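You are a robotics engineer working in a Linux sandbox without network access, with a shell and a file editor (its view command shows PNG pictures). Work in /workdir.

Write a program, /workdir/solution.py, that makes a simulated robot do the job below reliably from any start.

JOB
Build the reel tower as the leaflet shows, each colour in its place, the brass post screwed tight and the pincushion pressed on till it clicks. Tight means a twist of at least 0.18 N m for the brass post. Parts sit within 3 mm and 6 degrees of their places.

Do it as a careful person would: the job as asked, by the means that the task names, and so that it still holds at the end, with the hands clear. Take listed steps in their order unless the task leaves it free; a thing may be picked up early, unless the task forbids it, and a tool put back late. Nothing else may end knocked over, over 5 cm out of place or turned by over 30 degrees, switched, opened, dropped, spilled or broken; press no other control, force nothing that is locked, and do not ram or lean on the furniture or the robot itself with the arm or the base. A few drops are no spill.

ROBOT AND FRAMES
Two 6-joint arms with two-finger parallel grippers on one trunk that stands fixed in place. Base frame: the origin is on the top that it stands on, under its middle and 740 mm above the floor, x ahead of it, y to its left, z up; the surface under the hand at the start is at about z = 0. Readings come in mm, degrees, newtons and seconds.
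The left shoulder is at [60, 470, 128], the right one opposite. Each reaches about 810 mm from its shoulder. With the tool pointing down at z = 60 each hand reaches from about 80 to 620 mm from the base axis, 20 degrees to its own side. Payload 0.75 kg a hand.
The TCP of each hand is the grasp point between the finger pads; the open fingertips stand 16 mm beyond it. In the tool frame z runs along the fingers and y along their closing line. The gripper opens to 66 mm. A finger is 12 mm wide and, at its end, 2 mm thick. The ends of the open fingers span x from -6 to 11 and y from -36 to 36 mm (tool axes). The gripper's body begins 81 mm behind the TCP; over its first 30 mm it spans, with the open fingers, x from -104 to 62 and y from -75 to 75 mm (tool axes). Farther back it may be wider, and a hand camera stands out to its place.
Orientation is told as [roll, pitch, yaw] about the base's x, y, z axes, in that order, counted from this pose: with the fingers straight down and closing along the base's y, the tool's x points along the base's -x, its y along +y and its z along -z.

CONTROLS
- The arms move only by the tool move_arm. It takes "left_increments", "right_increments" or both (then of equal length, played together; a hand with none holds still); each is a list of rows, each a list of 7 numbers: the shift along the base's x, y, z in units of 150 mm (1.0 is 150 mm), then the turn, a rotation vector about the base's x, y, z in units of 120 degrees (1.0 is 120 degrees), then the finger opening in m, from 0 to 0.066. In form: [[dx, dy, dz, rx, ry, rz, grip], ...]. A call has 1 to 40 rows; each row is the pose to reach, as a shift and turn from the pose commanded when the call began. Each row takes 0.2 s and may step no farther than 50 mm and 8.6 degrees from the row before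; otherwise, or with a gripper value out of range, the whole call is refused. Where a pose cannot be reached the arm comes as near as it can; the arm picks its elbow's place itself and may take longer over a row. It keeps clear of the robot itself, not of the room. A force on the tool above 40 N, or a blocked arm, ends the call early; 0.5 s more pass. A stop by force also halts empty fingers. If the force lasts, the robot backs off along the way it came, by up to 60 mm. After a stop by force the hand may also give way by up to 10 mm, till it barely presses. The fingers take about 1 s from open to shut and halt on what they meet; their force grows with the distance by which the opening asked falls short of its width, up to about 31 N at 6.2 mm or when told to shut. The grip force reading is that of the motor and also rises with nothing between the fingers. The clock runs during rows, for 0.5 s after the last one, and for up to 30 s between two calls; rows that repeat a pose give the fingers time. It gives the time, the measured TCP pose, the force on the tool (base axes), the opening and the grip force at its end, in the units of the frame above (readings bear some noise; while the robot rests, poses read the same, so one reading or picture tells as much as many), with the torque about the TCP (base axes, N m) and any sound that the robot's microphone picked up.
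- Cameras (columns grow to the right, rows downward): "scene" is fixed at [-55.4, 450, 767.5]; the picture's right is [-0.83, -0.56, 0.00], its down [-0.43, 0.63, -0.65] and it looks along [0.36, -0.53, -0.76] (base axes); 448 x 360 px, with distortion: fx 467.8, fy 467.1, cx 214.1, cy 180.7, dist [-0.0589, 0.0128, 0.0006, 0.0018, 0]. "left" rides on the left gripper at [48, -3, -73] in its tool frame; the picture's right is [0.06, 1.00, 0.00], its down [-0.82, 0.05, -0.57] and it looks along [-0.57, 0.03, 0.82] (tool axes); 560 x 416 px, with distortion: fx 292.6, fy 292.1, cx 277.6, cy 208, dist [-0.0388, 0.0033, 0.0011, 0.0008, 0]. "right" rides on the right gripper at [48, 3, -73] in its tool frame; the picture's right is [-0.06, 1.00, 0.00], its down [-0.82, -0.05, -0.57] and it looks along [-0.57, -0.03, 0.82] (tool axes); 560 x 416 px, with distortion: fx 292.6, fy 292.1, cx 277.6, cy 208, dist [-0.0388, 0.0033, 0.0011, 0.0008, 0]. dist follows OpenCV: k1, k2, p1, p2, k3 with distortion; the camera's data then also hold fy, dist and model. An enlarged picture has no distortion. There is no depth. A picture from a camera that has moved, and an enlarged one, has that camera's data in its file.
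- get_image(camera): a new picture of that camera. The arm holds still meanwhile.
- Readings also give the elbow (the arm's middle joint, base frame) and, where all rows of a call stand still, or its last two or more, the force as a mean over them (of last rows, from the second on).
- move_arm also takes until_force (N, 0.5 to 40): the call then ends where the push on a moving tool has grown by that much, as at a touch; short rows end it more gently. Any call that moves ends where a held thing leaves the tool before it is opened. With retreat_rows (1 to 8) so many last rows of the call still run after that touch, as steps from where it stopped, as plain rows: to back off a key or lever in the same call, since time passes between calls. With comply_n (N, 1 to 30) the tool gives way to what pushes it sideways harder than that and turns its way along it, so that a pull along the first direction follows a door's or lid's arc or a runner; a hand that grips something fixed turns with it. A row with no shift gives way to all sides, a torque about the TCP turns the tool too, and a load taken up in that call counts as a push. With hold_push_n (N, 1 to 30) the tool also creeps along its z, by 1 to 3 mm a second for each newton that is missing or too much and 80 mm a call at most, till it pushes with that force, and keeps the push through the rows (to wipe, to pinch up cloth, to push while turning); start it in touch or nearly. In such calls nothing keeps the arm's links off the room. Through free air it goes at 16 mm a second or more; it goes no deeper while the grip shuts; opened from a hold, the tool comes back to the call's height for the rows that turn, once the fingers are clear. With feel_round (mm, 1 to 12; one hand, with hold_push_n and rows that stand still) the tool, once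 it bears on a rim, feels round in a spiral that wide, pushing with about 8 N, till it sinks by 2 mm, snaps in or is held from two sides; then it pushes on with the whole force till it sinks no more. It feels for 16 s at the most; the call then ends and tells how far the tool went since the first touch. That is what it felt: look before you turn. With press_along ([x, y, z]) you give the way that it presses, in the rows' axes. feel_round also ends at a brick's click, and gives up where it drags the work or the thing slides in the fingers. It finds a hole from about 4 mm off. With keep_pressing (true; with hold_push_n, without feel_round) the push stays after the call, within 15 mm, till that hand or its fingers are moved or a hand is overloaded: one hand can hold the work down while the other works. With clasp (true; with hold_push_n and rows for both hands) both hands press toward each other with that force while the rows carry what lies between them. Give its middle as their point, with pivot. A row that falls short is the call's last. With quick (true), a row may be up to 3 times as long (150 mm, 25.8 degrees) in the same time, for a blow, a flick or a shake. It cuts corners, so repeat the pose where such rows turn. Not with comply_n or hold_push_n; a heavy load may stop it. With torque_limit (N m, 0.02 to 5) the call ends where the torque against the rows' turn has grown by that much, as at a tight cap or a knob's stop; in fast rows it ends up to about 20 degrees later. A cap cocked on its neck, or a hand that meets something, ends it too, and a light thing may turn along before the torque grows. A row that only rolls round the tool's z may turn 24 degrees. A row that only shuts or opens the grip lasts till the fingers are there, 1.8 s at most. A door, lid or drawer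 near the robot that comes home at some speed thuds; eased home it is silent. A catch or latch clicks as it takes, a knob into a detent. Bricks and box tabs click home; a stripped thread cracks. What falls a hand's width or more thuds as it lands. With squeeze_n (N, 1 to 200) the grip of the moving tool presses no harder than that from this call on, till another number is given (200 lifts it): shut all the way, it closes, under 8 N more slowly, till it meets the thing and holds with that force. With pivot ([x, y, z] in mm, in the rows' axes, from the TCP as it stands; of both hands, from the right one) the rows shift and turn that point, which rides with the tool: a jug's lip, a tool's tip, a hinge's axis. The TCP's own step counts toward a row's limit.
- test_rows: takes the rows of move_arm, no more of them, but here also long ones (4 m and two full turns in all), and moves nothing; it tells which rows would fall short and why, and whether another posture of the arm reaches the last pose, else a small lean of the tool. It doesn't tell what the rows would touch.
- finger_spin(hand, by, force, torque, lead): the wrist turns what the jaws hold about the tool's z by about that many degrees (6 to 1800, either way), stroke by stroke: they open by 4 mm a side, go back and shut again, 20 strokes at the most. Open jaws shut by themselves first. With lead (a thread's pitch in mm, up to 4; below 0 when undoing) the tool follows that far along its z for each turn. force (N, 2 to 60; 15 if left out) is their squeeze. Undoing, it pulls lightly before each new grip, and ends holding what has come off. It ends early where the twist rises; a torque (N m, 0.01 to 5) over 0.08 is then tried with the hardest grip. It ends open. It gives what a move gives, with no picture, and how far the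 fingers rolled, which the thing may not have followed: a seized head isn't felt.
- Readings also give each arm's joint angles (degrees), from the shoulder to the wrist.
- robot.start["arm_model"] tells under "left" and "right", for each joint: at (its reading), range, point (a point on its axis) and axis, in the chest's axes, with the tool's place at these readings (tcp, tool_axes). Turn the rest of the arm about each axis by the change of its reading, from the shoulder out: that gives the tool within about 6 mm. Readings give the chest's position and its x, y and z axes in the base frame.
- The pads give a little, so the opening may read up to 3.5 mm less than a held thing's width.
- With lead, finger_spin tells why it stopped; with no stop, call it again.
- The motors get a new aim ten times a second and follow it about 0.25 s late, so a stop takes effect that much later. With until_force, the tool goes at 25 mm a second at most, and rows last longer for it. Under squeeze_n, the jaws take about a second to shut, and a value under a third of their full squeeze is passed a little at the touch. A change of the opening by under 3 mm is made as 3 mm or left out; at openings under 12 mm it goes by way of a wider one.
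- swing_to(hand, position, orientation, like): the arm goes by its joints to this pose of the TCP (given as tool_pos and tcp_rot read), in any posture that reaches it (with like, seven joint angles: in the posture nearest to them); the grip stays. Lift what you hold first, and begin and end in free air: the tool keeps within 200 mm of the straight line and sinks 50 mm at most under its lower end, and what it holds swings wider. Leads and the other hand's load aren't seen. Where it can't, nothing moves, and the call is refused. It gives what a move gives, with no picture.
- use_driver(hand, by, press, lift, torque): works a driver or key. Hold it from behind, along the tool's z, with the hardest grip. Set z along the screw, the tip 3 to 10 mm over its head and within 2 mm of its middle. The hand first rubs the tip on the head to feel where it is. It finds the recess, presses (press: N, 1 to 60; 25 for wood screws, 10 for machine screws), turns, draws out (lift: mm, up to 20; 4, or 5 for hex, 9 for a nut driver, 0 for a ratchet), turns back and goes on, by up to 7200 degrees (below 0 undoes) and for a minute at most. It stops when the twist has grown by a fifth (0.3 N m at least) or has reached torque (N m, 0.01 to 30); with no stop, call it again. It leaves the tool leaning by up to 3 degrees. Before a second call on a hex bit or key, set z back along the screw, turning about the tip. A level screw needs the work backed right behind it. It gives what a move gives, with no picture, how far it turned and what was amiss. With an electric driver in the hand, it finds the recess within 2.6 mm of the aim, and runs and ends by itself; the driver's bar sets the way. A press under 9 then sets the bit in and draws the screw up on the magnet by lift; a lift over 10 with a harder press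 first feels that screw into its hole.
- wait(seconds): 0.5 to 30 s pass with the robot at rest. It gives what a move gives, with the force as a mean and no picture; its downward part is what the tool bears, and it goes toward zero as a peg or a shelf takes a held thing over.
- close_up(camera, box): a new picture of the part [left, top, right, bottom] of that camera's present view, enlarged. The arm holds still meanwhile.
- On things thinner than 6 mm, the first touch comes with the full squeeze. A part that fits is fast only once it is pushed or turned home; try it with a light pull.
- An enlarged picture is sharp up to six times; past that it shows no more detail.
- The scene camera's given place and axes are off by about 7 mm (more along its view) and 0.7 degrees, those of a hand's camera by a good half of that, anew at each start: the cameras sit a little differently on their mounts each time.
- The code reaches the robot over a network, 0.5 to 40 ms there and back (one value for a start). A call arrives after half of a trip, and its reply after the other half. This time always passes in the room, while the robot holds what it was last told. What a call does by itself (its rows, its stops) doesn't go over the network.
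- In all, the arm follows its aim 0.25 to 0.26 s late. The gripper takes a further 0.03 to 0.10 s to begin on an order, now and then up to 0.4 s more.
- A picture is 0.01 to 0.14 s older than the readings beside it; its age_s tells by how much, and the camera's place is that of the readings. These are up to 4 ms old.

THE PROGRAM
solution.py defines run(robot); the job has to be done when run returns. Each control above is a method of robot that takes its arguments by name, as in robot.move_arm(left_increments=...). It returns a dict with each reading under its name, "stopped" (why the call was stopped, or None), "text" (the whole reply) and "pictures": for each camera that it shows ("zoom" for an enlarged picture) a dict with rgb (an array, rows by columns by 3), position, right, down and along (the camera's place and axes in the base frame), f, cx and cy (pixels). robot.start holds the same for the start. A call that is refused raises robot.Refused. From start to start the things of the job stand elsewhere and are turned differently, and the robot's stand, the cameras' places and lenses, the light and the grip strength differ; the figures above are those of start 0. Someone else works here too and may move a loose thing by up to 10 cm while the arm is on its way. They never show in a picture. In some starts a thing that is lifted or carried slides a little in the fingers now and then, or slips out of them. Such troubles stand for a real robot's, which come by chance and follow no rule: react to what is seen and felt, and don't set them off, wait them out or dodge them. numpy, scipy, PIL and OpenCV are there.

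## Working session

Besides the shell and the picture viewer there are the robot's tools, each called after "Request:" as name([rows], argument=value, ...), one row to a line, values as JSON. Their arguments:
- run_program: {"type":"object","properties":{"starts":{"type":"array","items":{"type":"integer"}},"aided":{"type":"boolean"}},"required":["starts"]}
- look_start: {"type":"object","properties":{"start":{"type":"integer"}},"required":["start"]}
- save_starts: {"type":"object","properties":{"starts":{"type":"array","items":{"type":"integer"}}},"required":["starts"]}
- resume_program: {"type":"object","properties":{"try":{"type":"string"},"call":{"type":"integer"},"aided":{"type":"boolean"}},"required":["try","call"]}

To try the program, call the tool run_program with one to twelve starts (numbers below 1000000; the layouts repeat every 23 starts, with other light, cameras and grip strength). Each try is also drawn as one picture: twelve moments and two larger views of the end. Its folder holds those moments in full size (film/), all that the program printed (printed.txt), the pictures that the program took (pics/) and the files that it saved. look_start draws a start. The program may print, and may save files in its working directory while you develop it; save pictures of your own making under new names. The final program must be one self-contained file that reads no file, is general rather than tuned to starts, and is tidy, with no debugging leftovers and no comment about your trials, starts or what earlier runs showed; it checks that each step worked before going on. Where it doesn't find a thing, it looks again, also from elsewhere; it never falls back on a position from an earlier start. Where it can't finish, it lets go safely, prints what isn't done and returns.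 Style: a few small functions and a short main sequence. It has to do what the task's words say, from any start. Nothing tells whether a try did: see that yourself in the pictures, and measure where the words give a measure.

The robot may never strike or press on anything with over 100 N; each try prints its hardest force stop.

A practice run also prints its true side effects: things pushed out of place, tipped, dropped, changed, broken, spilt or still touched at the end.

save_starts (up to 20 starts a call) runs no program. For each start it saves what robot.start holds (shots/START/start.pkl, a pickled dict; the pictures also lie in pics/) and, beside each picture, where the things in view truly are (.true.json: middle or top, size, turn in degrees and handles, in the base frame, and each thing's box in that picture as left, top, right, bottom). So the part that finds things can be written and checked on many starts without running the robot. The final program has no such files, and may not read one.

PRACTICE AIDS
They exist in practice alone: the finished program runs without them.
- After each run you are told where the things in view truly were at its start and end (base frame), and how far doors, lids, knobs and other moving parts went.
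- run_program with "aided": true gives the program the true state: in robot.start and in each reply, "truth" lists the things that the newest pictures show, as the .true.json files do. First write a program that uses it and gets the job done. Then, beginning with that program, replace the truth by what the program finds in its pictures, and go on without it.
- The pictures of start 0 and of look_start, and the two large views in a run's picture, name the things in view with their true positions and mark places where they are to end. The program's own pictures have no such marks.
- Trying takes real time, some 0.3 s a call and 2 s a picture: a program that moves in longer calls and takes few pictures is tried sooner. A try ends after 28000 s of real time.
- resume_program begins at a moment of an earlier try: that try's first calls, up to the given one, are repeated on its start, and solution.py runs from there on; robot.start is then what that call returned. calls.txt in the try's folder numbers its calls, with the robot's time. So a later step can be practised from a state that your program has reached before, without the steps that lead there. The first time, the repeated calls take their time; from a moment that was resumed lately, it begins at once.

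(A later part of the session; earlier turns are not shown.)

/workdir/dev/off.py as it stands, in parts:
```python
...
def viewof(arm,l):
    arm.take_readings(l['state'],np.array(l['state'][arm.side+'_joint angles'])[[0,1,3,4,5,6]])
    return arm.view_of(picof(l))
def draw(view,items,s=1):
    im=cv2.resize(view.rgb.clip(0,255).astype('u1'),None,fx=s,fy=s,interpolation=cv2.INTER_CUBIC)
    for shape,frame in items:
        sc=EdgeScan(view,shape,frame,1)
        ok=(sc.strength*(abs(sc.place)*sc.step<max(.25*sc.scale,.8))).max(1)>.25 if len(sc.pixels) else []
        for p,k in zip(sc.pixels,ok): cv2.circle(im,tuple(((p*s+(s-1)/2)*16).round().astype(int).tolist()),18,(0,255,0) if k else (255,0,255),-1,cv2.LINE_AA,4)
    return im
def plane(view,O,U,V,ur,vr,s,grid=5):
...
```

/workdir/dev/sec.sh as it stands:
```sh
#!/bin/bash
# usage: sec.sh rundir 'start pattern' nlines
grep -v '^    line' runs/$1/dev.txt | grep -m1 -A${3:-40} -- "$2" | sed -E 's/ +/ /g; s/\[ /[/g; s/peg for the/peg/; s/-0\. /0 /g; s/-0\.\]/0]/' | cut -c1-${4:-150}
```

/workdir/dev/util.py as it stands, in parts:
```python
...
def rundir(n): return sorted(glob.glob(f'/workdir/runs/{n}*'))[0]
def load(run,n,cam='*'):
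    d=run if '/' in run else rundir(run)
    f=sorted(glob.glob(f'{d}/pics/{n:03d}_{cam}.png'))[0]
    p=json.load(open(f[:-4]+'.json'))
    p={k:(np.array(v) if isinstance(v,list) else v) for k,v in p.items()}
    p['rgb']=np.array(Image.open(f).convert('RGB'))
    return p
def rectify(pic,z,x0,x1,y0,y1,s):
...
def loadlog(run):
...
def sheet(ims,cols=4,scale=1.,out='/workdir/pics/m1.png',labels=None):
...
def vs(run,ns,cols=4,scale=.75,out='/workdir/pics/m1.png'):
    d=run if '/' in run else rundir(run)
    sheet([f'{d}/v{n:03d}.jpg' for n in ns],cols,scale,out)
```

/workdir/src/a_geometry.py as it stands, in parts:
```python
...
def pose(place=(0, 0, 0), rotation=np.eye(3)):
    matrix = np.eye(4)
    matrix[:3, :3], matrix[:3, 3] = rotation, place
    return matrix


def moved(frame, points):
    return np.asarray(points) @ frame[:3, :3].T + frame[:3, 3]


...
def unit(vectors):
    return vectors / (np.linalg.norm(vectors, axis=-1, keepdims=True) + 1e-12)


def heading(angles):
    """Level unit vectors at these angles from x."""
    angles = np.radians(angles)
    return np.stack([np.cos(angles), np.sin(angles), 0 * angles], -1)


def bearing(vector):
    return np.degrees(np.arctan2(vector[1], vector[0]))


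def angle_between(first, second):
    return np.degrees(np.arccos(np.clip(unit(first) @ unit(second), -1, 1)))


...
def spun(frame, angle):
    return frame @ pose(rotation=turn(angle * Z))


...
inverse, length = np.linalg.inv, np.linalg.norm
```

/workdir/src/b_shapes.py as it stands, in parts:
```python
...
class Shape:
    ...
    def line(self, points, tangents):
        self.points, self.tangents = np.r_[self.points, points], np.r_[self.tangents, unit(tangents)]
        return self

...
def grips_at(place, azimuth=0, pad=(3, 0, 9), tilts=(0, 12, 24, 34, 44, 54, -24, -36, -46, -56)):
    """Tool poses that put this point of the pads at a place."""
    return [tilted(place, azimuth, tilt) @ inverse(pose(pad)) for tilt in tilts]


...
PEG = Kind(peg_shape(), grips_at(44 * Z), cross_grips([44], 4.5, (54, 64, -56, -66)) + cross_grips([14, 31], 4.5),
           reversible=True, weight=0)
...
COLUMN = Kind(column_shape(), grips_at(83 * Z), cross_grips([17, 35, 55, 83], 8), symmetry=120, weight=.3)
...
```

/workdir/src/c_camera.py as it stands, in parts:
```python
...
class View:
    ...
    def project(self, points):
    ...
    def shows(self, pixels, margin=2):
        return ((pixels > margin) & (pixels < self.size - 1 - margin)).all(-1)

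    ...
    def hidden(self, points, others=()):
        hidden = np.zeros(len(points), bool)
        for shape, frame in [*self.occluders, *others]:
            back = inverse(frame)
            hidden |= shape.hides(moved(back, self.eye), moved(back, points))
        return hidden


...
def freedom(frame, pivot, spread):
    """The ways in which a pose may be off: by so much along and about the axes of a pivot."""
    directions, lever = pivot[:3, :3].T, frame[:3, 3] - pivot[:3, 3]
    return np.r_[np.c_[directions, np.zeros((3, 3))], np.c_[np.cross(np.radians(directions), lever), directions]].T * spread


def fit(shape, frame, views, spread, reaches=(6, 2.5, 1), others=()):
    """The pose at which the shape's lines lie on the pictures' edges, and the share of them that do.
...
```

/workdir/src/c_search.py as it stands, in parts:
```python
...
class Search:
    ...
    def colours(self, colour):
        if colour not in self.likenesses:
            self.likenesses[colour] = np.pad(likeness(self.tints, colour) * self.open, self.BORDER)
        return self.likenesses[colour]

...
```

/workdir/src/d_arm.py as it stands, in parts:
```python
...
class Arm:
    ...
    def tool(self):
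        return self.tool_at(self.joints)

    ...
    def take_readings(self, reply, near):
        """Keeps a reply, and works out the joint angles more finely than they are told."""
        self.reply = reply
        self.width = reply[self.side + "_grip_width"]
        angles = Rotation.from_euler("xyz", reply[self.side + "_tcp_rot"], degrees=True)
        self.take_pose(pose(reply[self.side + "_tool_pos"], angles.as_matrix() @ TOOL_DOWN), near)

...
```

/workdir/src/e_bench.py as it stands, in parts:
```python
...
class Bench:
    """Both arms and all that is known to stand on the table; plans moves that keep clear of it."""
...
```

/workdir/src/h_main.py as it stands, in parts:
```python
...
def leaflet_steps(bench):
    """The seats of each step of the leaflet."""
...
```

View /workdir/runs/020_start9/film.png

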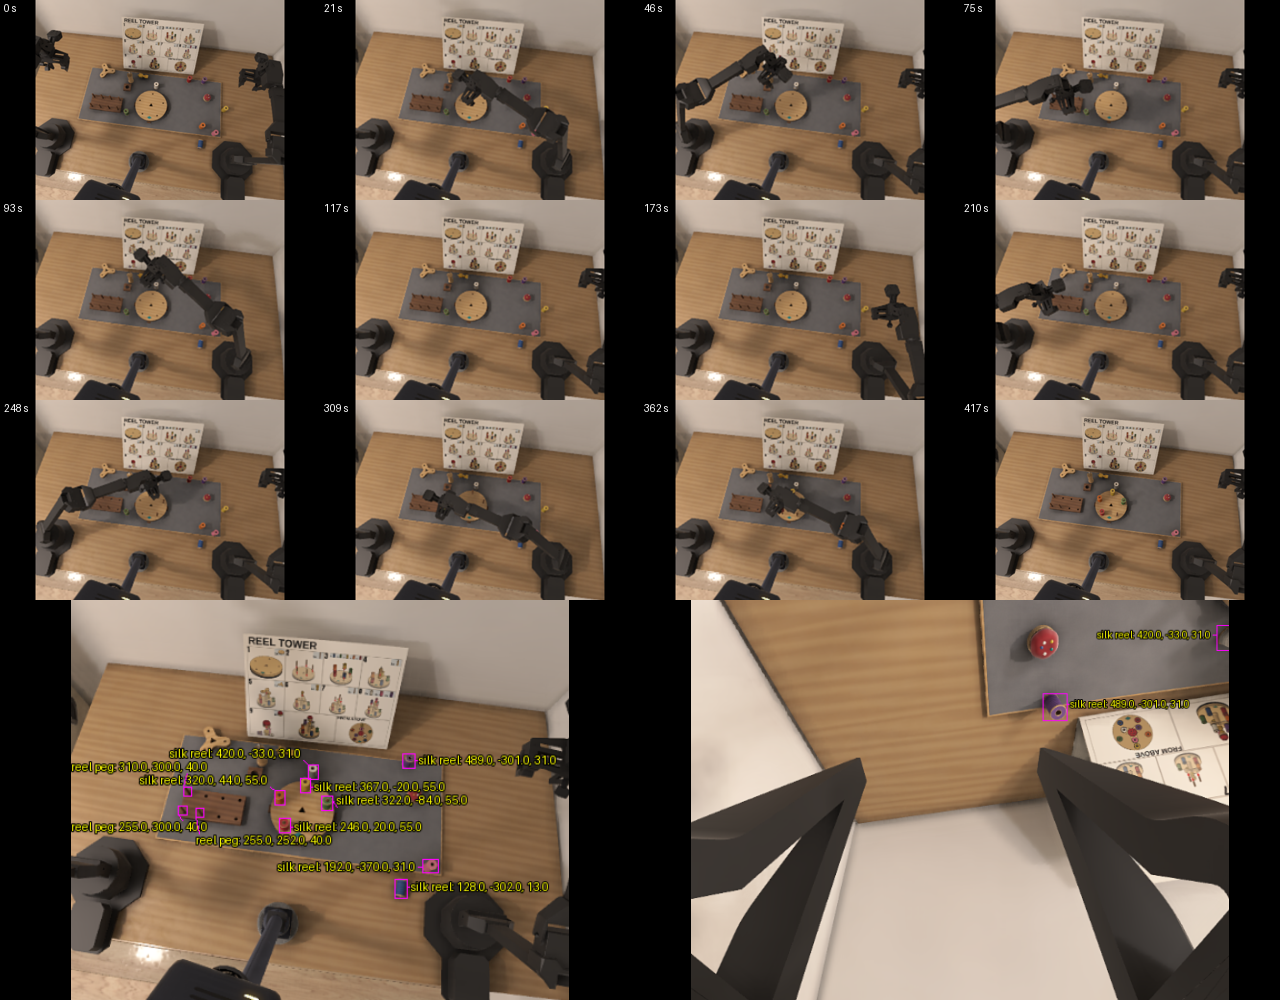

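```bash
cd /workdir && export OMP_NUM_THREADS=1 && python3 - <<'EOF'
import sys; sys.path.insert(0,'dev')
from util import *
log=pickle.load(open(rundir('020_start9')+'/log.pkl','rb'))
for l in log:
    r=l['res']
    if r.get('stopped'): print(l['n'],r['right_joint angles'],r['right_elbow'],r['right_tool_pos'],r.get('hardest press of base, trunk or arm so far'))
for run in sorted(glob.glob('runs/0[12]*')):
    try: log=pickle.load(open(run+'/log.pkl','rb'))
    except: continue
    E=np.array([l['res']['right_elbow'] for l in log if 'right_elbow' in l['res']]);L=np.array([l['res']['left_elbow'] for l in log if 'left_elbow' in l['res']])
    if len(E)>20: print(run[5:],E.min(0)[:2],L[:,0].min(),L[:,1].max(),end=' | ')
ims=[]
for s in range(0,12):
    f=glob.glob(f'shots/{s}/pics/*scene.png')[0];p=json.load(open(f[:-4]+'.json'));p={k:(np.array(v) if isinstance(v,list) else v) for k,v in p.items()};p['rgb']=np.array(Image.open(f).convert('RGB'))
    im=rectify(p,0,-200,900,-900,900,.25).copy()
    for y in (-800,-700,-600,600,700,800): cv2.line(im,(int((900-y)*.25),0),(int((900-y)*.25),275),(0,255,255) if abs(y)!=700 else (255,0,0),1)
    for x in (0,600,700,800): cv2.line(im,(0,int((900-x)*.25)),(450,int((900-x)*.25)),(0,255,255) if abs(x)!=700 else (255,0,0),1)
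    ims.append(im)
sheet(ims,4,1,labels=list(range(12)))
EOF
```

```text
208 [66.3, -56.9, 0.0, 139.0, -2.1, 85.8, -5.4] [-27.9, -670.0, 342.2] [115.2, -363.2, 187.6] 197 N
269 [67.3, -56.6, 0.0, 137.3, -2.2, 87.1, -5.1] [-24.0, -671.1, 342.9] [113.4, -362.0, 195.8] 197 N
271 [66.6, -56.5, 0.0, 138.8, -2.1, 87.7, -5.3] [-26.1, -669.9, 343.2] [112.4, -367.4, 187.2] 197 N
273 [68.7, -54.7, 0.0, 139.0, -2.1, 86.6, -2.4] [-15.9, -666.1, 349.8] [110.3, -360.8, 182.9] 197 N
275 [68.2, -56.3, 0.0, 140.1, -1.9, 87.0, -3.1] [-21.0, -670.8, 344.1] [108.5, -367.1, 179.6] 197 N
277 [70.4, -53.8, 0.0, 140.6, -2.0, 86.1, -0.9] [-8.9, -665.1, 353.0] [106.0, -362.0, 172.2] 197 N
279 [70.6, -55.7, 0.0, 141.4, -2.4, 87.0, -0.6] [-11.1, -672.1, 345.9] [104.5, -368.7, 171.1] 197 N
281 [70.6, -55.8, 0.0, 142.3, -0.9, 87.3, 6.3] [-11.1, -672.1, 345.9] [98.3, -370.4, 165.5] 197 N
283 [70.4, -55.8, 0.0, 140.8, -0.4, 89.4, 5.1] [-11.9, -671.9, 346.0] [96.0, -373.0, 173.1] 197 N
010_start0 [  12.9 -470.1] -1.9 533.2 | 011_start0 [  12.  -470.1] 13.9 470.0 | 012_start0 [ -20.  -553.1] 11.9 470.2 | 013_start0 [ -20.  -537.1] 9.9 470.2 | 014_start0 [  16.1 -470. ] 9.9 470.1 | 017_start0 [ -12.  -473.1] 13.9 470.1 | 018_start10 [ -63. -668.] -7.8 574.8 | 019_start12 [ -26.  -590.9] 11.8 486.1 | 019_start13 [ -24.1 -591.1] 12.8 487.0 | 019_start15 [ -27.  -561.1] 14.0 490.0 | 019_start16 [ -15.9 -583.9] 14.0 505.1 | 019_start18 [ -26. -521.] 12.9 527.8 | 019_start2 [ -21.9 -597.1] 13.0 505.1 | 019_start20 [ -17. -589.] 11.9 504.2 | 019_start22 [ -20.8 -588.1] 13.1 486.0 | 019_start5 [ -20.  -589.1] 12.0 509.9 | 019_start6 [ -21.  -591.9] 13.0 481.9 | 019_start7 [ -27.9 -556.9] 11.9 500.9 | 019_start9 [ -24. -510.] 12.8 483.8 | 020_start0 [-170. -650.] 9.1 514.1 | 020_start2 [-188.9 -684.8] -131.1 707.0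 | 020_start7 [-136.8 -630.1] 11.9 514.0 | 020_start9 [ -84.1 -672.1] -14.1 546.0 | 
```

View /workdir/pics/m1.png

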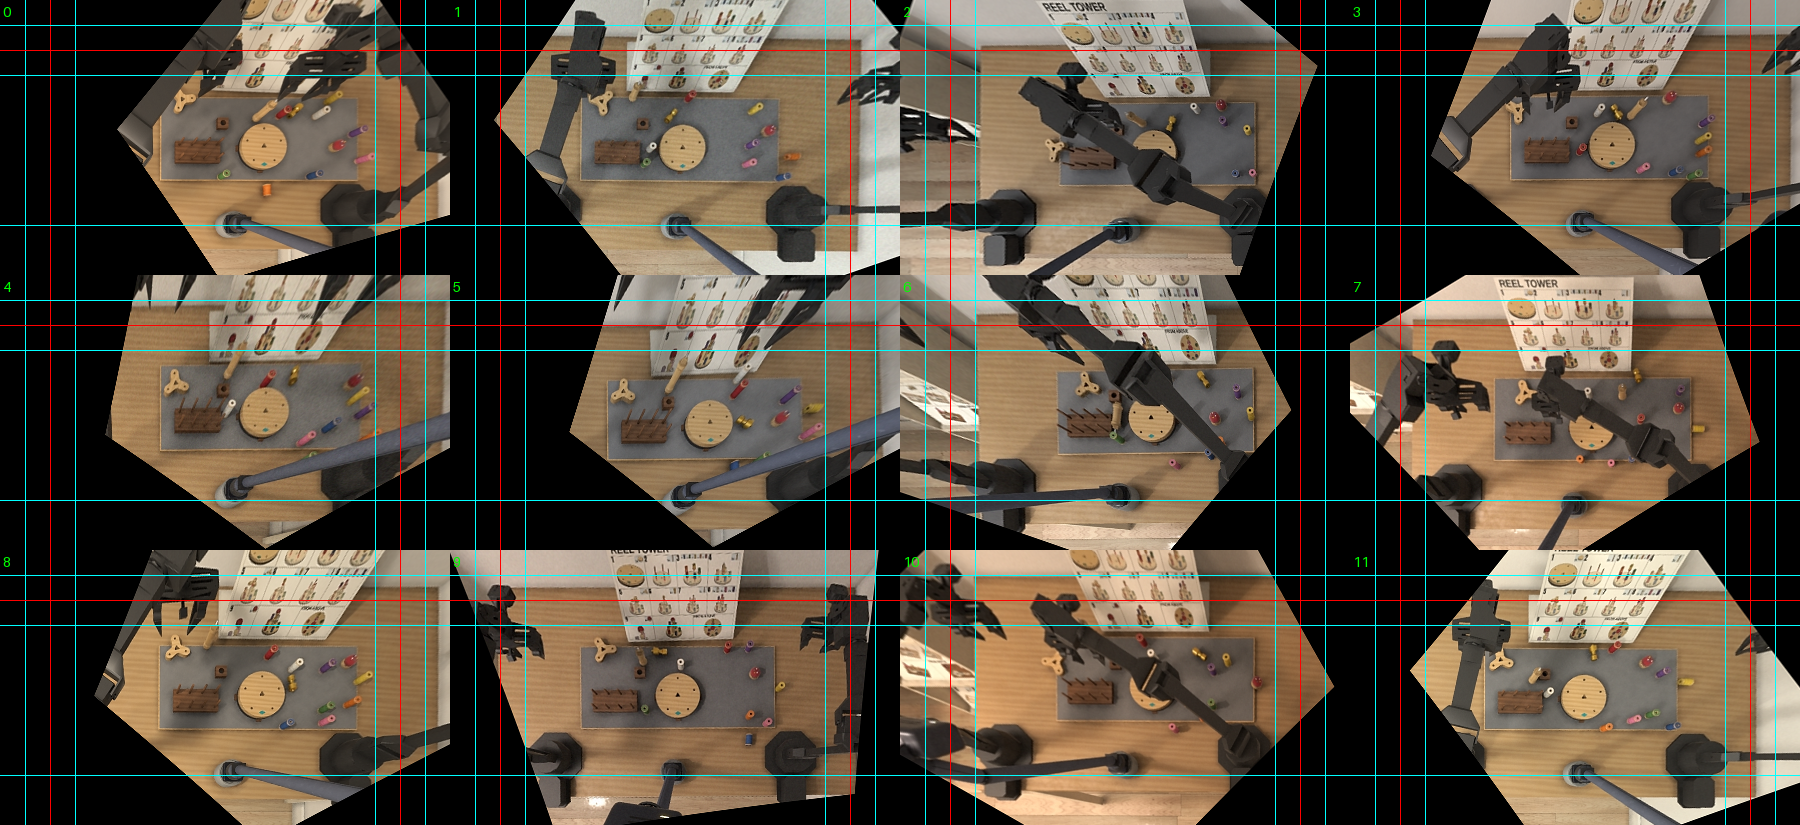

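```bash
cd /workdir && python3 -c "
import sys; sys.path.insert(0,'dev')
from util import *
vs('020_start7',[62,64,65,66,69,71,72,73],4,.85)"
```

```text
(no output)
```

View /workdir/pics/m1.png

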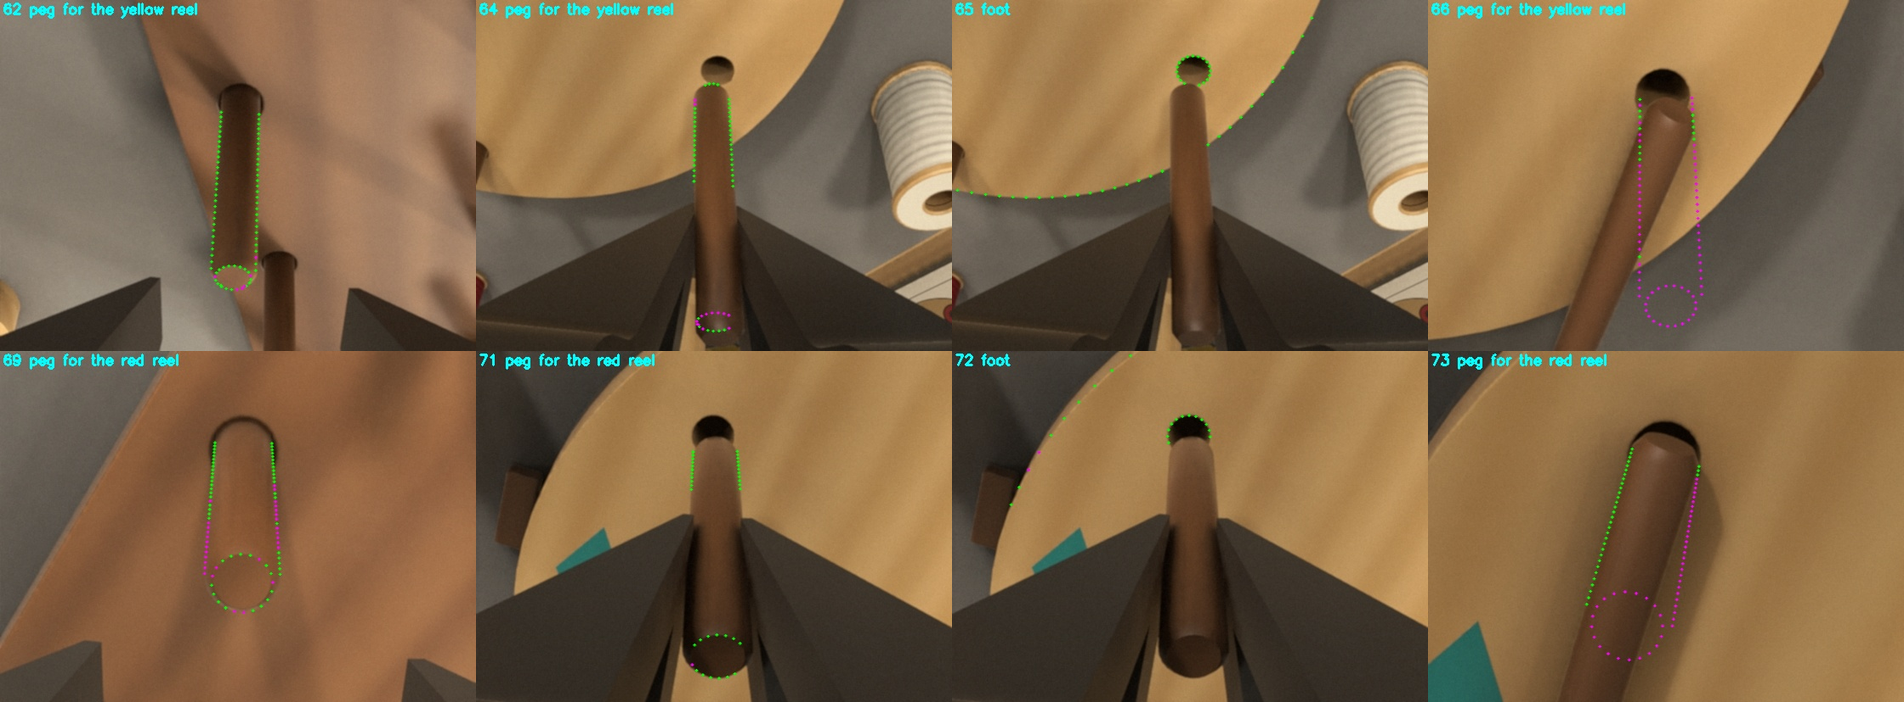

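```bash
cd /workdir && export OMP_NUM_THREADS=1 && python3 - <<'EOF'
import sys; sys.path.insert(0,'dev')
from util import *
log=loadlog('020_start7')
pics=[l for l in log if l['name']=='close_up']
sel=[l for l in pics if l['n'] in range(200,204) or l['n'] in range(224,228) or l['n'] in range(283,287) or l['n'] in range(330,335) or l['n'] in range(310,315)]
print([(l['n'],l['args']['box']) for l in sel])
sheet([l['file'] for l in sel],3,1.1,labels=[l['n'] for l in sel])
EOF
```

```text
[(202, [141, 42, 415, 245]), (225, [183, 94, 371, 233]), (286, [143, 0, 442, 223]), (314, [192, 47, 358, 170]), (331, [81, 0, 414, 247])]
```

View /workdir/pics/m1.png

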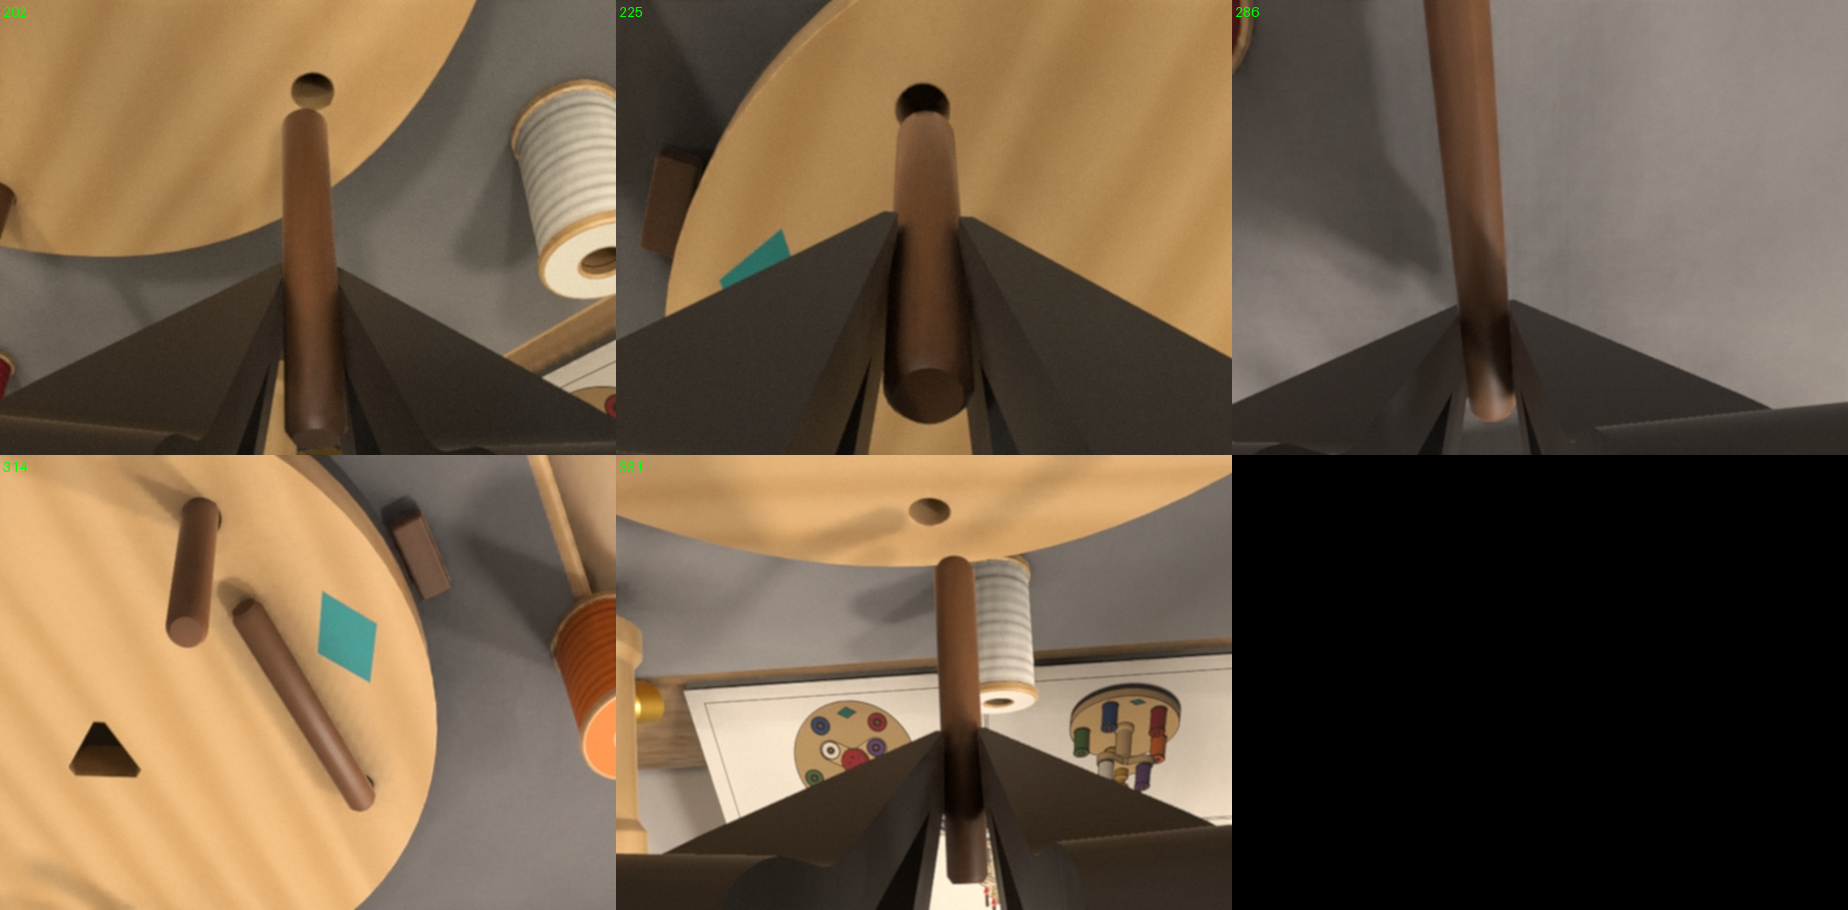

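```bash
cd /workdir && export OMP_NUM_THREADS=1 && cat >> dev/off.py <<'EOF'
def bench_at(run,n):
    import gzip
    d=rundir(run);cks=sorted(int(f.split('ck')[-1][:-4]) for f in glob.glob(d+'/ck*.pkl'));k=max([c for c in cks if c<=n] or cks[:1])
    parts,arms,tries=pickle.load(gzip.open(f'{d}/ck{k}.pkl','rb'))
    global Arm
    A=Arm;Arm=lambda *a:A.__new__(A);B=Bench(None);Arm=A;steps=leaflet_steps(B);B.surveyed=True
    for p,x in zip(B.parts,parts): p.frame,p.last,p.loose=x[:3]
    for a,dd in zip(B.arms,arms): a.__dict__.update(dd);a.held=None if a.held is None else B.parts[a.held]
    return B,steps
def view_at(B,log,n):
    l=[l for l in log if l['n']==n][0];arm=getattr(B,l['args']['camera']);arm.drift=np.eye(4)
    return arm,viewof(arm,l)
EOF
python3 - <<'EOF'
import sys; sys.path.insert(0,'dev')
from off import *
ims=[]
for run,ns,tilts in (('020_start7',[331],[54]),('020_start0',[519,140],[44,24])):
  log=loadlog(run)
  for n,t in zip(ns,tilts):
    n=min(l['n'] for l in log if l['n']>=n and l['name']=='close_up')
    B,steps=bench_at(run,n);arm,v=view_at(B,log,n);v.occluders=[]
    best=max((fit(PEG.shape,arm.tool@inverse(grips_at(44*Z,tilts=[t])[0])@pose(dz*Z),[v],[3,3,3,3,3,3],(8,3,1.2)) for dz in(-6,-3,0,3,6)),key=lambda r:r[1])
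    f=best[0];print(n,best[1])
    for end in (0,62):
        O=moved(f,end*Z);U=unit(np.cross(v.eye-O,f[:3,2]))
        ims.append(plane(v,O,U,f[:3,2],(-7,7),(-7,7),22,1));print(angle_between(v.eye-O,f[:3,2]))
sheet(ims,6,1)
EOF
```

```text
331 0.7450980392156863
63.2126011234519
96.03045134970198
521 1.0
52.11274375524336
85.70750766337783
141 0.9902912621359223
37.2233317141008
64.13158509532292
```

View /workdir/pics/m1.png

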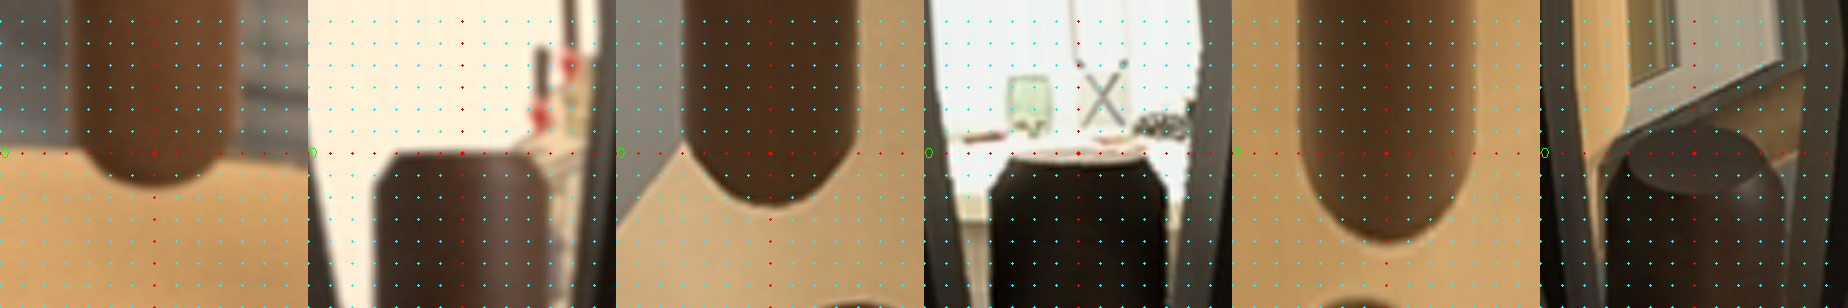

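```bash
cd /workdir
python3 - <<'EOF'
import sys; sys.path.insert(0,'dev')
from util import *
import collections
log=pickle.load(open(rundir('020_start0')+'/log.pkl','rb'))
T=collections.Counter();N=collections.Counter();S=collections.Counter();t=0
for l in log[1:]:
    T[l['name']]+=l['dt'];N[l['name']]+=1
    c=l['res'].get('clock',t);S[l['name']]+=c-t;t=c
for k in T: print(k,N[k],round(T[k]),round(S[k]))
EOF
for s in 0 2 7 9; do echo "-- $s"; grep -h 'plan\|sunk\|home' runs/020_start$s/dev.txt | sed -E 's/ +/ /g' | awk '/plan/{printf "\n%s %s %s %s:", ($2=="peg"?"peg":$2), "", ($0~/right/?"R":"L"), ""} /sunk/{printf " s%s",$4} /home/{printf " h%s",$4}' | tr '\n' '|' | cut -c1-900; echo; done
```

```text
swing_to 7 9 5
move_arm 446 1070 839
get_image 73 79 0
close_up 119 98 0
finger_spin 5 579 268
-- 0
|peg  R : s3.6 h-1.5|peg  R : s3.7 h-0.4|peg  R : s1.8 s2.0 s2.8 s5.6 h-0.0|peg  R : s4.3 h-1.2|peg  L : s5.1 h6.9 h-3.2|green  R : s5.5 h-0.2|blue  R : s4.8 h-0.4|yellow  R : s6.7 h-0.1|red  R : s6.2 h-0.5|orange  R : s7.0 h1.5|column  R : s1.7 s1.7 s1.7 s1.7 s2.1 s2.1 s1.8 s1.8 s2.0 s2.0 s2.2 s2.2 h-1.6|column  R : s4.6 h-0.5|tier  L : s4.2 h-0.8|brass  R : h-0.9|brass  R : s5.7|peg  R : s5.1 h-0.5|peg  R : s5.1 h-0.1|peg  L : s2.4 s3.6 h-0.1|white  R : s5.7 h0.6|pink  R : s5.9 h3.0 h2.6 h2.6|purple  R : s5.3 h0.4|pincushion  R : s4.9 h2.8 h2.4 h2.4 h2.3 h0.8

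-- 2
|peg  R : s3.8 h0.3|peg  R : s4.8 h-1.2|peg  R : s2.0 s5.1 h-0.3|peg  R : s4.8 h0.2|peg  L : s3.9 h-1.4|green  R : s4.9 h-0.7|blue  R : s4.4 h-1.6|yellow  R :|red  R : s4.2 h-0.9|orange  R : s4.6 h2.0 h2.0 h1.9|yellow  R : s5.7 h-1.3|column  R : s1.0 s1.1 s1.8 s1.9 s1.4 s1.4 s1.9 s2.0 s2.0 s2.0 s1.7 s1.7 h-2.0|column  R : s1.2 s1.3 s2.4 s2.6 s1.4 s1.4 s1.7 s1.7 s2.8 s3.1 s4.5 h-0.3|tier  L : s2.4 s4.7 h-1.5|brass  R : h-1.3|brass  R : s5.4|brass  R : s1.9 s1.9 s1.8 s1.8 s2.3 s2.4 s1.6 s1.7 s2.2 s2.2 s1.6 s1.7|brass  R :|brass  R :|brass  R :|brass  R :|brass  R :|brass  R :

-- 7
|peg  R : s2.2 s2.3 s2.2 s2.3 s2.3 s2.4 s3.0 s4.5 h-0.1|peg  R : s3.3 s3.4 s3.4 s3.5 h1.1|peg  L : s4.9 h8.9 h9.0 h8.8|peg  L : s2.8 s4.2 h9.2 h9.1 h9.2|peg  L : s3.8 h-0.1|peg  R : h0.5|peg  L :|peg  R : s1.5 s4.1 h1.4|peg  L :|peg  L :|peg  L :|peg  L :|peg  L :|peg  L :|peg  L :

-- 9
|peg  L : s3.5 s5.5 h0.7|peg  L : s2.8 s6.5 h-1.9|peg  L : s5.1 h0.4|peg  L : s4.8 h-1.5|peg  L : s4.9 h-0.6|green  R : s4.7 h0.1|yellow  R : s5.1 h-0.1|red  R : s4.5 h-1.3|orange  R : s4.5 h-1.4
```

```bash
cd /workdir && export OMP_NUM_THREADS=1 && dev/sec.sh 020_start2 '== column' 100 | grep 'column\|==' | cut -c1-110 | head -24; cat > dev/t5.py <<'EOF'
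import sys; sys.path.insert(0,'dev')
from off import *
ims=[]
for run,ns in (('020_start0',[311,389]),('020_start2',[int(a) for a in sys.argv[1:]])):
  log=loadlog(run)
  for n0 in ns:
    B,steps=bench_at(run,n0);col=steps[2][0].part
    cl=[l['n'] for l in log if l['n']>=n0 and l['name']=='close_up']
    for k,n in enumerate(cl[:2]):
        arm,v=view_at(B,log,n)
        f0=col.frame if k==0 else arm.tool@inh
        f,s=fit(COLUMN.shape,f0,[v],freedom(f0,pose(moved(f0,80*Z)),[4,4,2.5,1.5,1.5,0]),(10,3,1.2))
        res=[fit(COLUMN.shape,spun(f,r),[v],freedom(spun(f,r),f,[.3,.3,.3,.1,.1,5]),(1.5,1)) for r in range(0,120,10)]
        print(n,' '.join(f'{bearing((inverse(f)@g)[:3,0]):.1f}:{s:.2f}' for g,s in res))
        g=max(res,key=lambda r:r[1])[0]
        if k==0:
            l=[l for l in log if l['n']>n and l['res'].get(arm.side+'_finger_force',0)>15][0];arm.take_readings(l['res'],np.array(l['res'][arm.side+'_joint angles'])[[0,1,3,4,5,6]]);inh=inverse(arm.tool)@g
        ims.append(draw(v,[(COLUMN.shape,g)]))
sheet(ims,4,.85)
EOF
grep '== column' runs/020_start2/dev.txt
```

```text
== column try 0 # 307 t 436.8 cpu 92
 v96,v97 inspect column 0.60 [1.7 1.5 2.4 0.4 -0.5 75.8]
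 plan column 0.4 right 0 [48. 41. 53. 1. 88. 3.] [55. 16. 91. 1. 74. -35.] at [422. -70. 67.] [0 0 1.]
 v98 column 0.81 [-0.6 -0.2 -1.3 -0.1 0.1 1.2]
 v100 column 0.77 [-0.2 0.8 -0.1 -0.1 0.2 0.2]
 v104 column 0.77 [-0.8 -2. 0.2 -1.3 0.5 0.4]
 v108 column 0.76 [-0.2 -0.1 0.1 0 0.1 0 ]
 v112 column 0.78 [-0.2 -0.1 0. -0.1 0.1 -0.3]
 v116 column 0.76 [0 -0.1 0. -0.1 0. 0.2]
 v120 column 0.76 [-0.1 -0.7 0.1 -0.5 0.1 -0.6]
TROUBLE the column does not go in
 v123 column 0.71 [-0.3 0 0. 0. 0.2 -0.5]
 v124 column 0.74 [-1.6 0.6 -1.4 -0.2 0.1 0.8]
== column try 1 # 395 t 511.6 cpu 101
 v125,v126 inspect column 0.62 [0.5 -0.4 0.7 0 -0.1 -0.3]
 plan column 0.4 right 0 [0 12. 100. 0. 69. 30.] [55. 16. 90. 1. 74. -5.] at [457. -468. 66.] [0 0. 1.]
 v127 column 0.73 [-0.6 -0.1 -1.1 0. 0.1 1.6]
 v129 column 0.67 [-0.5 0.3 0.8 -0.3 -0.2 0.8]
 v133 column 0.68 [-0.4 -0.6 0.1 -0.4 0.3 1.2]
 v137 column 0.67 [-0.1 -0.1 0 -0.1 0.1 0.8]
 v141 column 0.71 [0. 0. 0 0. 0 0.8]
 v145 column 0.72 [-1. -1.3 0.1 -0.9 0.7 1.5]
 v149 column 0.73 [0.3 0.5 0.1 0.4 -0.2 3.5]
 v151 column 0.79 [-0.1 -0.1 -0.4 0. -0.1 0.3]
== column try 0 # 307 t 436.8 cpu 92
== column try 1 # 395 t 511.6 cpu 101
```

```bash
cd /workdir && export OMP_NUM_THREADS=1 && python3 dev/t5.py 311 399
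```

```text
311 -0.0:0.82 12.8:0.80 24.6:0.83 28.3:0.81 38.8:0.78 48.4:0.76 59.8:0.74 70.4:0.76 79.6:0.76 90.3:0.74 102.6:0.77 110.1:0.77
313 -0.3:0.14 10.3:0.17 19.7:0.14 29.9:0.17 38.6:0.17 51.4:0.17 61.1:0.17 70.5:0.16 79.8:0.17 89.8:0.17 98.4:0.18 110.0:0.17
389 1.7:0.78 14.1:0.80 24.7:0.85 28.7:0.85 39.7:0.81 51.0:0.77 57.8:0.79 70.6:0.76 81.2:0.78 89.4:0.77 101.3:0.75 111.0:0.75
391 -0.1:0.20 10.2:0.21 19.5:0.22 30.1:0.21 39.8:0.20 49.7:0.22 60.0:0.22 69.9:0.21 80.3:0.20 89.7:0.22 99.9:0.21 109.9:0.21
312 -0.5:0.75 11.3:0.73 19.6:0.77 29.0:0.73 40.4:0.76 50.2:0.74 58.9:0.74 70.4:0.77 86.0:0.82 90.8:0.82 93.4:0.79 106.4:0.74
321 -0.2:0.81 1.7:0.76 15.9:0.71 31.1:0.67 39.1:0.69 50.9:0.72 60.2:0.70 70.2:0.70 79.8:0.68 88.3:0.69 101.3:0.76 114.6:0.81
400 1.7:0.72 11.0:0.81 14.4:0.81 30.4:0.73 39.5:0.72 51.0:0.68 60.4:0.70 70.4:0.69 80.5:0.73 89.8:0.72 97.3:0.71 110.4:0.68
406 0.5:0.73 6.1:0.72 20.7:0.71 27.9:0.66 41.4:0.65 50.7:0.65 60.3:0.66 73.4:0.69 78.4:0.67 90.3:0.65 102.8:0.66 113.8:0.70
```

```bash
cd /workdir && export OMP_NUM_THREADS=1 && cat > dev/t6.py <<'EOF'
import sys; sys.path.insert(0,'dev')
from off import *
def colviews():
  for run,ns in (('020_start0',[310,389]),('020_start2',[311,399])):
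    log=loadlog(run)
    for n0 in ns:
        B,steps=bench_at(run,n0);col=steps[2][0].part
        ng=[l['n'] for l in log if l['n']>n0 and l['res'].get('right_finger_force',0)>15][0]
        cl=[l['n'] for l in log if l['name']=='close_up'];n1=max(n for n in cl if n<ng);n2=min(n for n in cl if n>ng)
        arm,v=view_at(B,log,n1);f0=col.frame
        f,s=fit(COLUMN.shape,f0,[v],freedom(f0,pose(moved(f0,80*Z)),[4,4,2.5,1.5,1.5,0]),(14,6,3,1.2));yield v,f
        l=log[ng];arm.take_readings(l['res'],np.array(l['res'][arm.side+'_joint angles'])[[0,1,3,4,5,6]]);inh=inverse(arm.tool)@f
        arm,v=view_at(B,log,n2);f0=arm.tool@inh
        f,s=fit(COLUMN.shape,f0,[v],freedom(f0,pose(moved(f0,80*Z)),[2,2,2,1.5,1.5,0]),(8,3,1.2));yield v,f
if __name__=='__main__':
    ims=[]
    for v,f in colviews():
        im=plane(v,moved(f,101.5*Z),f[:3,0],f[:3,1],(-14,14),(-14,14),16,5).astype(float)
        ims.append((im-np.median(im))*2.2+120)
    sheet(ims,4,1)
EOF
python3 dev/t6.py
```

```text
(no output)
```

View /workdir/pics/m1.png

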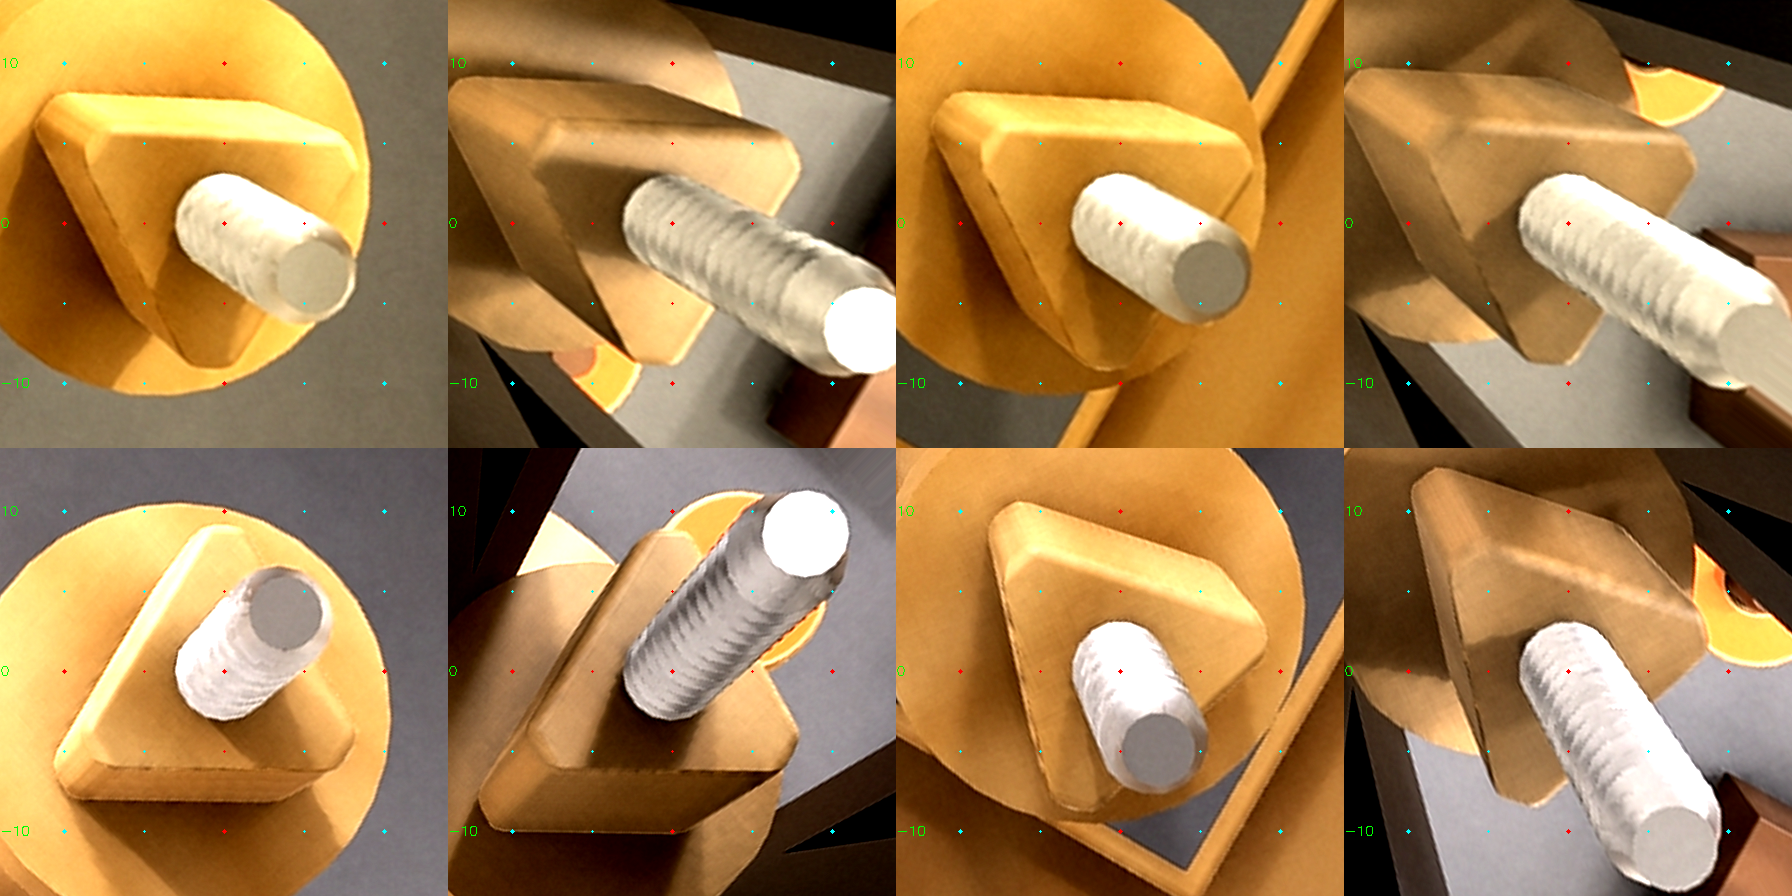

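```bash
cd /workdir && export OMP_NUM_THREADS=1 && cat > dev/t7.py <<'EOF'
import sys; sys.path.insert(0,'dev')
from t6 import *
import time
def side_contrast(view, frame):
    """How clearly a picture shows the long edges of the column's upper tenon at this pose."""
    across, along = np.meshgrid(np.linspace(-1.05, 1.05, 8), np.linspace(-6.5, 6.5, 27))
    total = 0
    for angle, height in itertools.product((60, 180, 300), (88.2, 101.3)):
        points = moved(frame, (5.8 + across[..., None]) * heading(angle) + along[..., None] * heading(angle + 90) + height * Z)
        seen = ~view.hidden(points[:, 4], [(COLUMN.shape, frame)]) & view.shows(view.project(points[:, 4]))
        steps = np.diff(np.log(view.colours(view.project(points)) + 20), axis=1)[seen].clip(-.04, .04)
        total += length(steps.sum(0), axis=-1).max()
    return total
for v,f in colviews():
    t=time.time();r=np.arange(0,120,1.5);s=np.array([side_contrast(v,spun(f,a)) for a in r]);k=s.argmax()
    far=abs((r-r[k]+60)%120-60)>12
    g=spun(f,r[k]);print(r[k],s[k].round(2),s[far].max().round(2),np.median(s).round(2),s[np.arange(k-4,k+5)%len(s)],round(bearing(g[:3,0])%120,1),round(time.time()-t,2))
for s in (0,2):
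    print([(t['name'],t.get('turn')) for t in json.load(open(glob.glob(f'shots/{s}/pics/*scene.true.json')[0])) if 'column' in str(t)])
EOF
python3 dev/t7.py 2>&1 | tail -20; head -c 600 shots/0/pics/*scene.true.json
```

```text
27.0 7.06 3.79 1.99 [4.28 4.68 5.11 5.73 7.06 6.49 4.89 4.17 3.66] 89.8 0.31
27.0 8.05 3.78 1.77 [6.09 6.27 6.69 7.45 8.05 7.21 6.   5.59 5.28] 26.8 0.25
27.0 7.89 2.67 1.58 [4.26 5.08 6.05 6.93 7.89 6.15 5.58 4.91 4.62] 56.2 0.25
25.5 8.03 3.72 1.94 [4.01 4.11 4.38 5.31 8.03 8.01 7.07 4.59 4.42] 118.9 0.25
90.0 6.87 2.96 2.34 [4.93 5.95 6.23 6.65 6.87 6.02 4.64 4.28 3.53] 88.4 0.26
88.5 6.94 2.45 1.79 [4.09 4.42 5.75 5.94 6.94 6.5  5.39 5.09 4.43] 11.5 0.24
12.0 7.99 2.74 2.23 [3.83 5.04 5.65 6.35 7.99 6.85 6.63 5.96 4.6 ] 42.2 0.29
12.0 7.61 2.67 1.93 [4.25 4.76 4.82 6.13 7.61 5.69 4.43 4.38 3.97] 10.4 0.3
[]
[]
{"time_s": 0.0, "things": [{"name": "reel peg", "centre": [255.0, 200.0, 40.0], "size": [8.0, 8.0, 62.0], "yaw": -90.0, "tilt": 0, "foot_top_z": [9.0, 71.0], "box": [145, 270, 153, 287]}, {"name": "silk reel", "centre": [428.0, -194.0, 31.0], "size": [26.0, 26.0, 44.0], "yaw": -130.0, "tilt": 0, "foot_top_z": [9.0, 53.0], "box": [194, 108, 206, 129]}, {"name": "reel peg", "centre": [255.0, 152.0, 40.0], "size": [8.0, 8.0, 62.0], "yaw": -90.0, "tilt": 0, "foot_top_z": [9.0, 71.0], "box": [163, 250, 170, 268]}, {"name": "silk reel", "centre": [136.0, -147.0, 13.0], "size": [26.0, 26.0, 44.0], "y
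```

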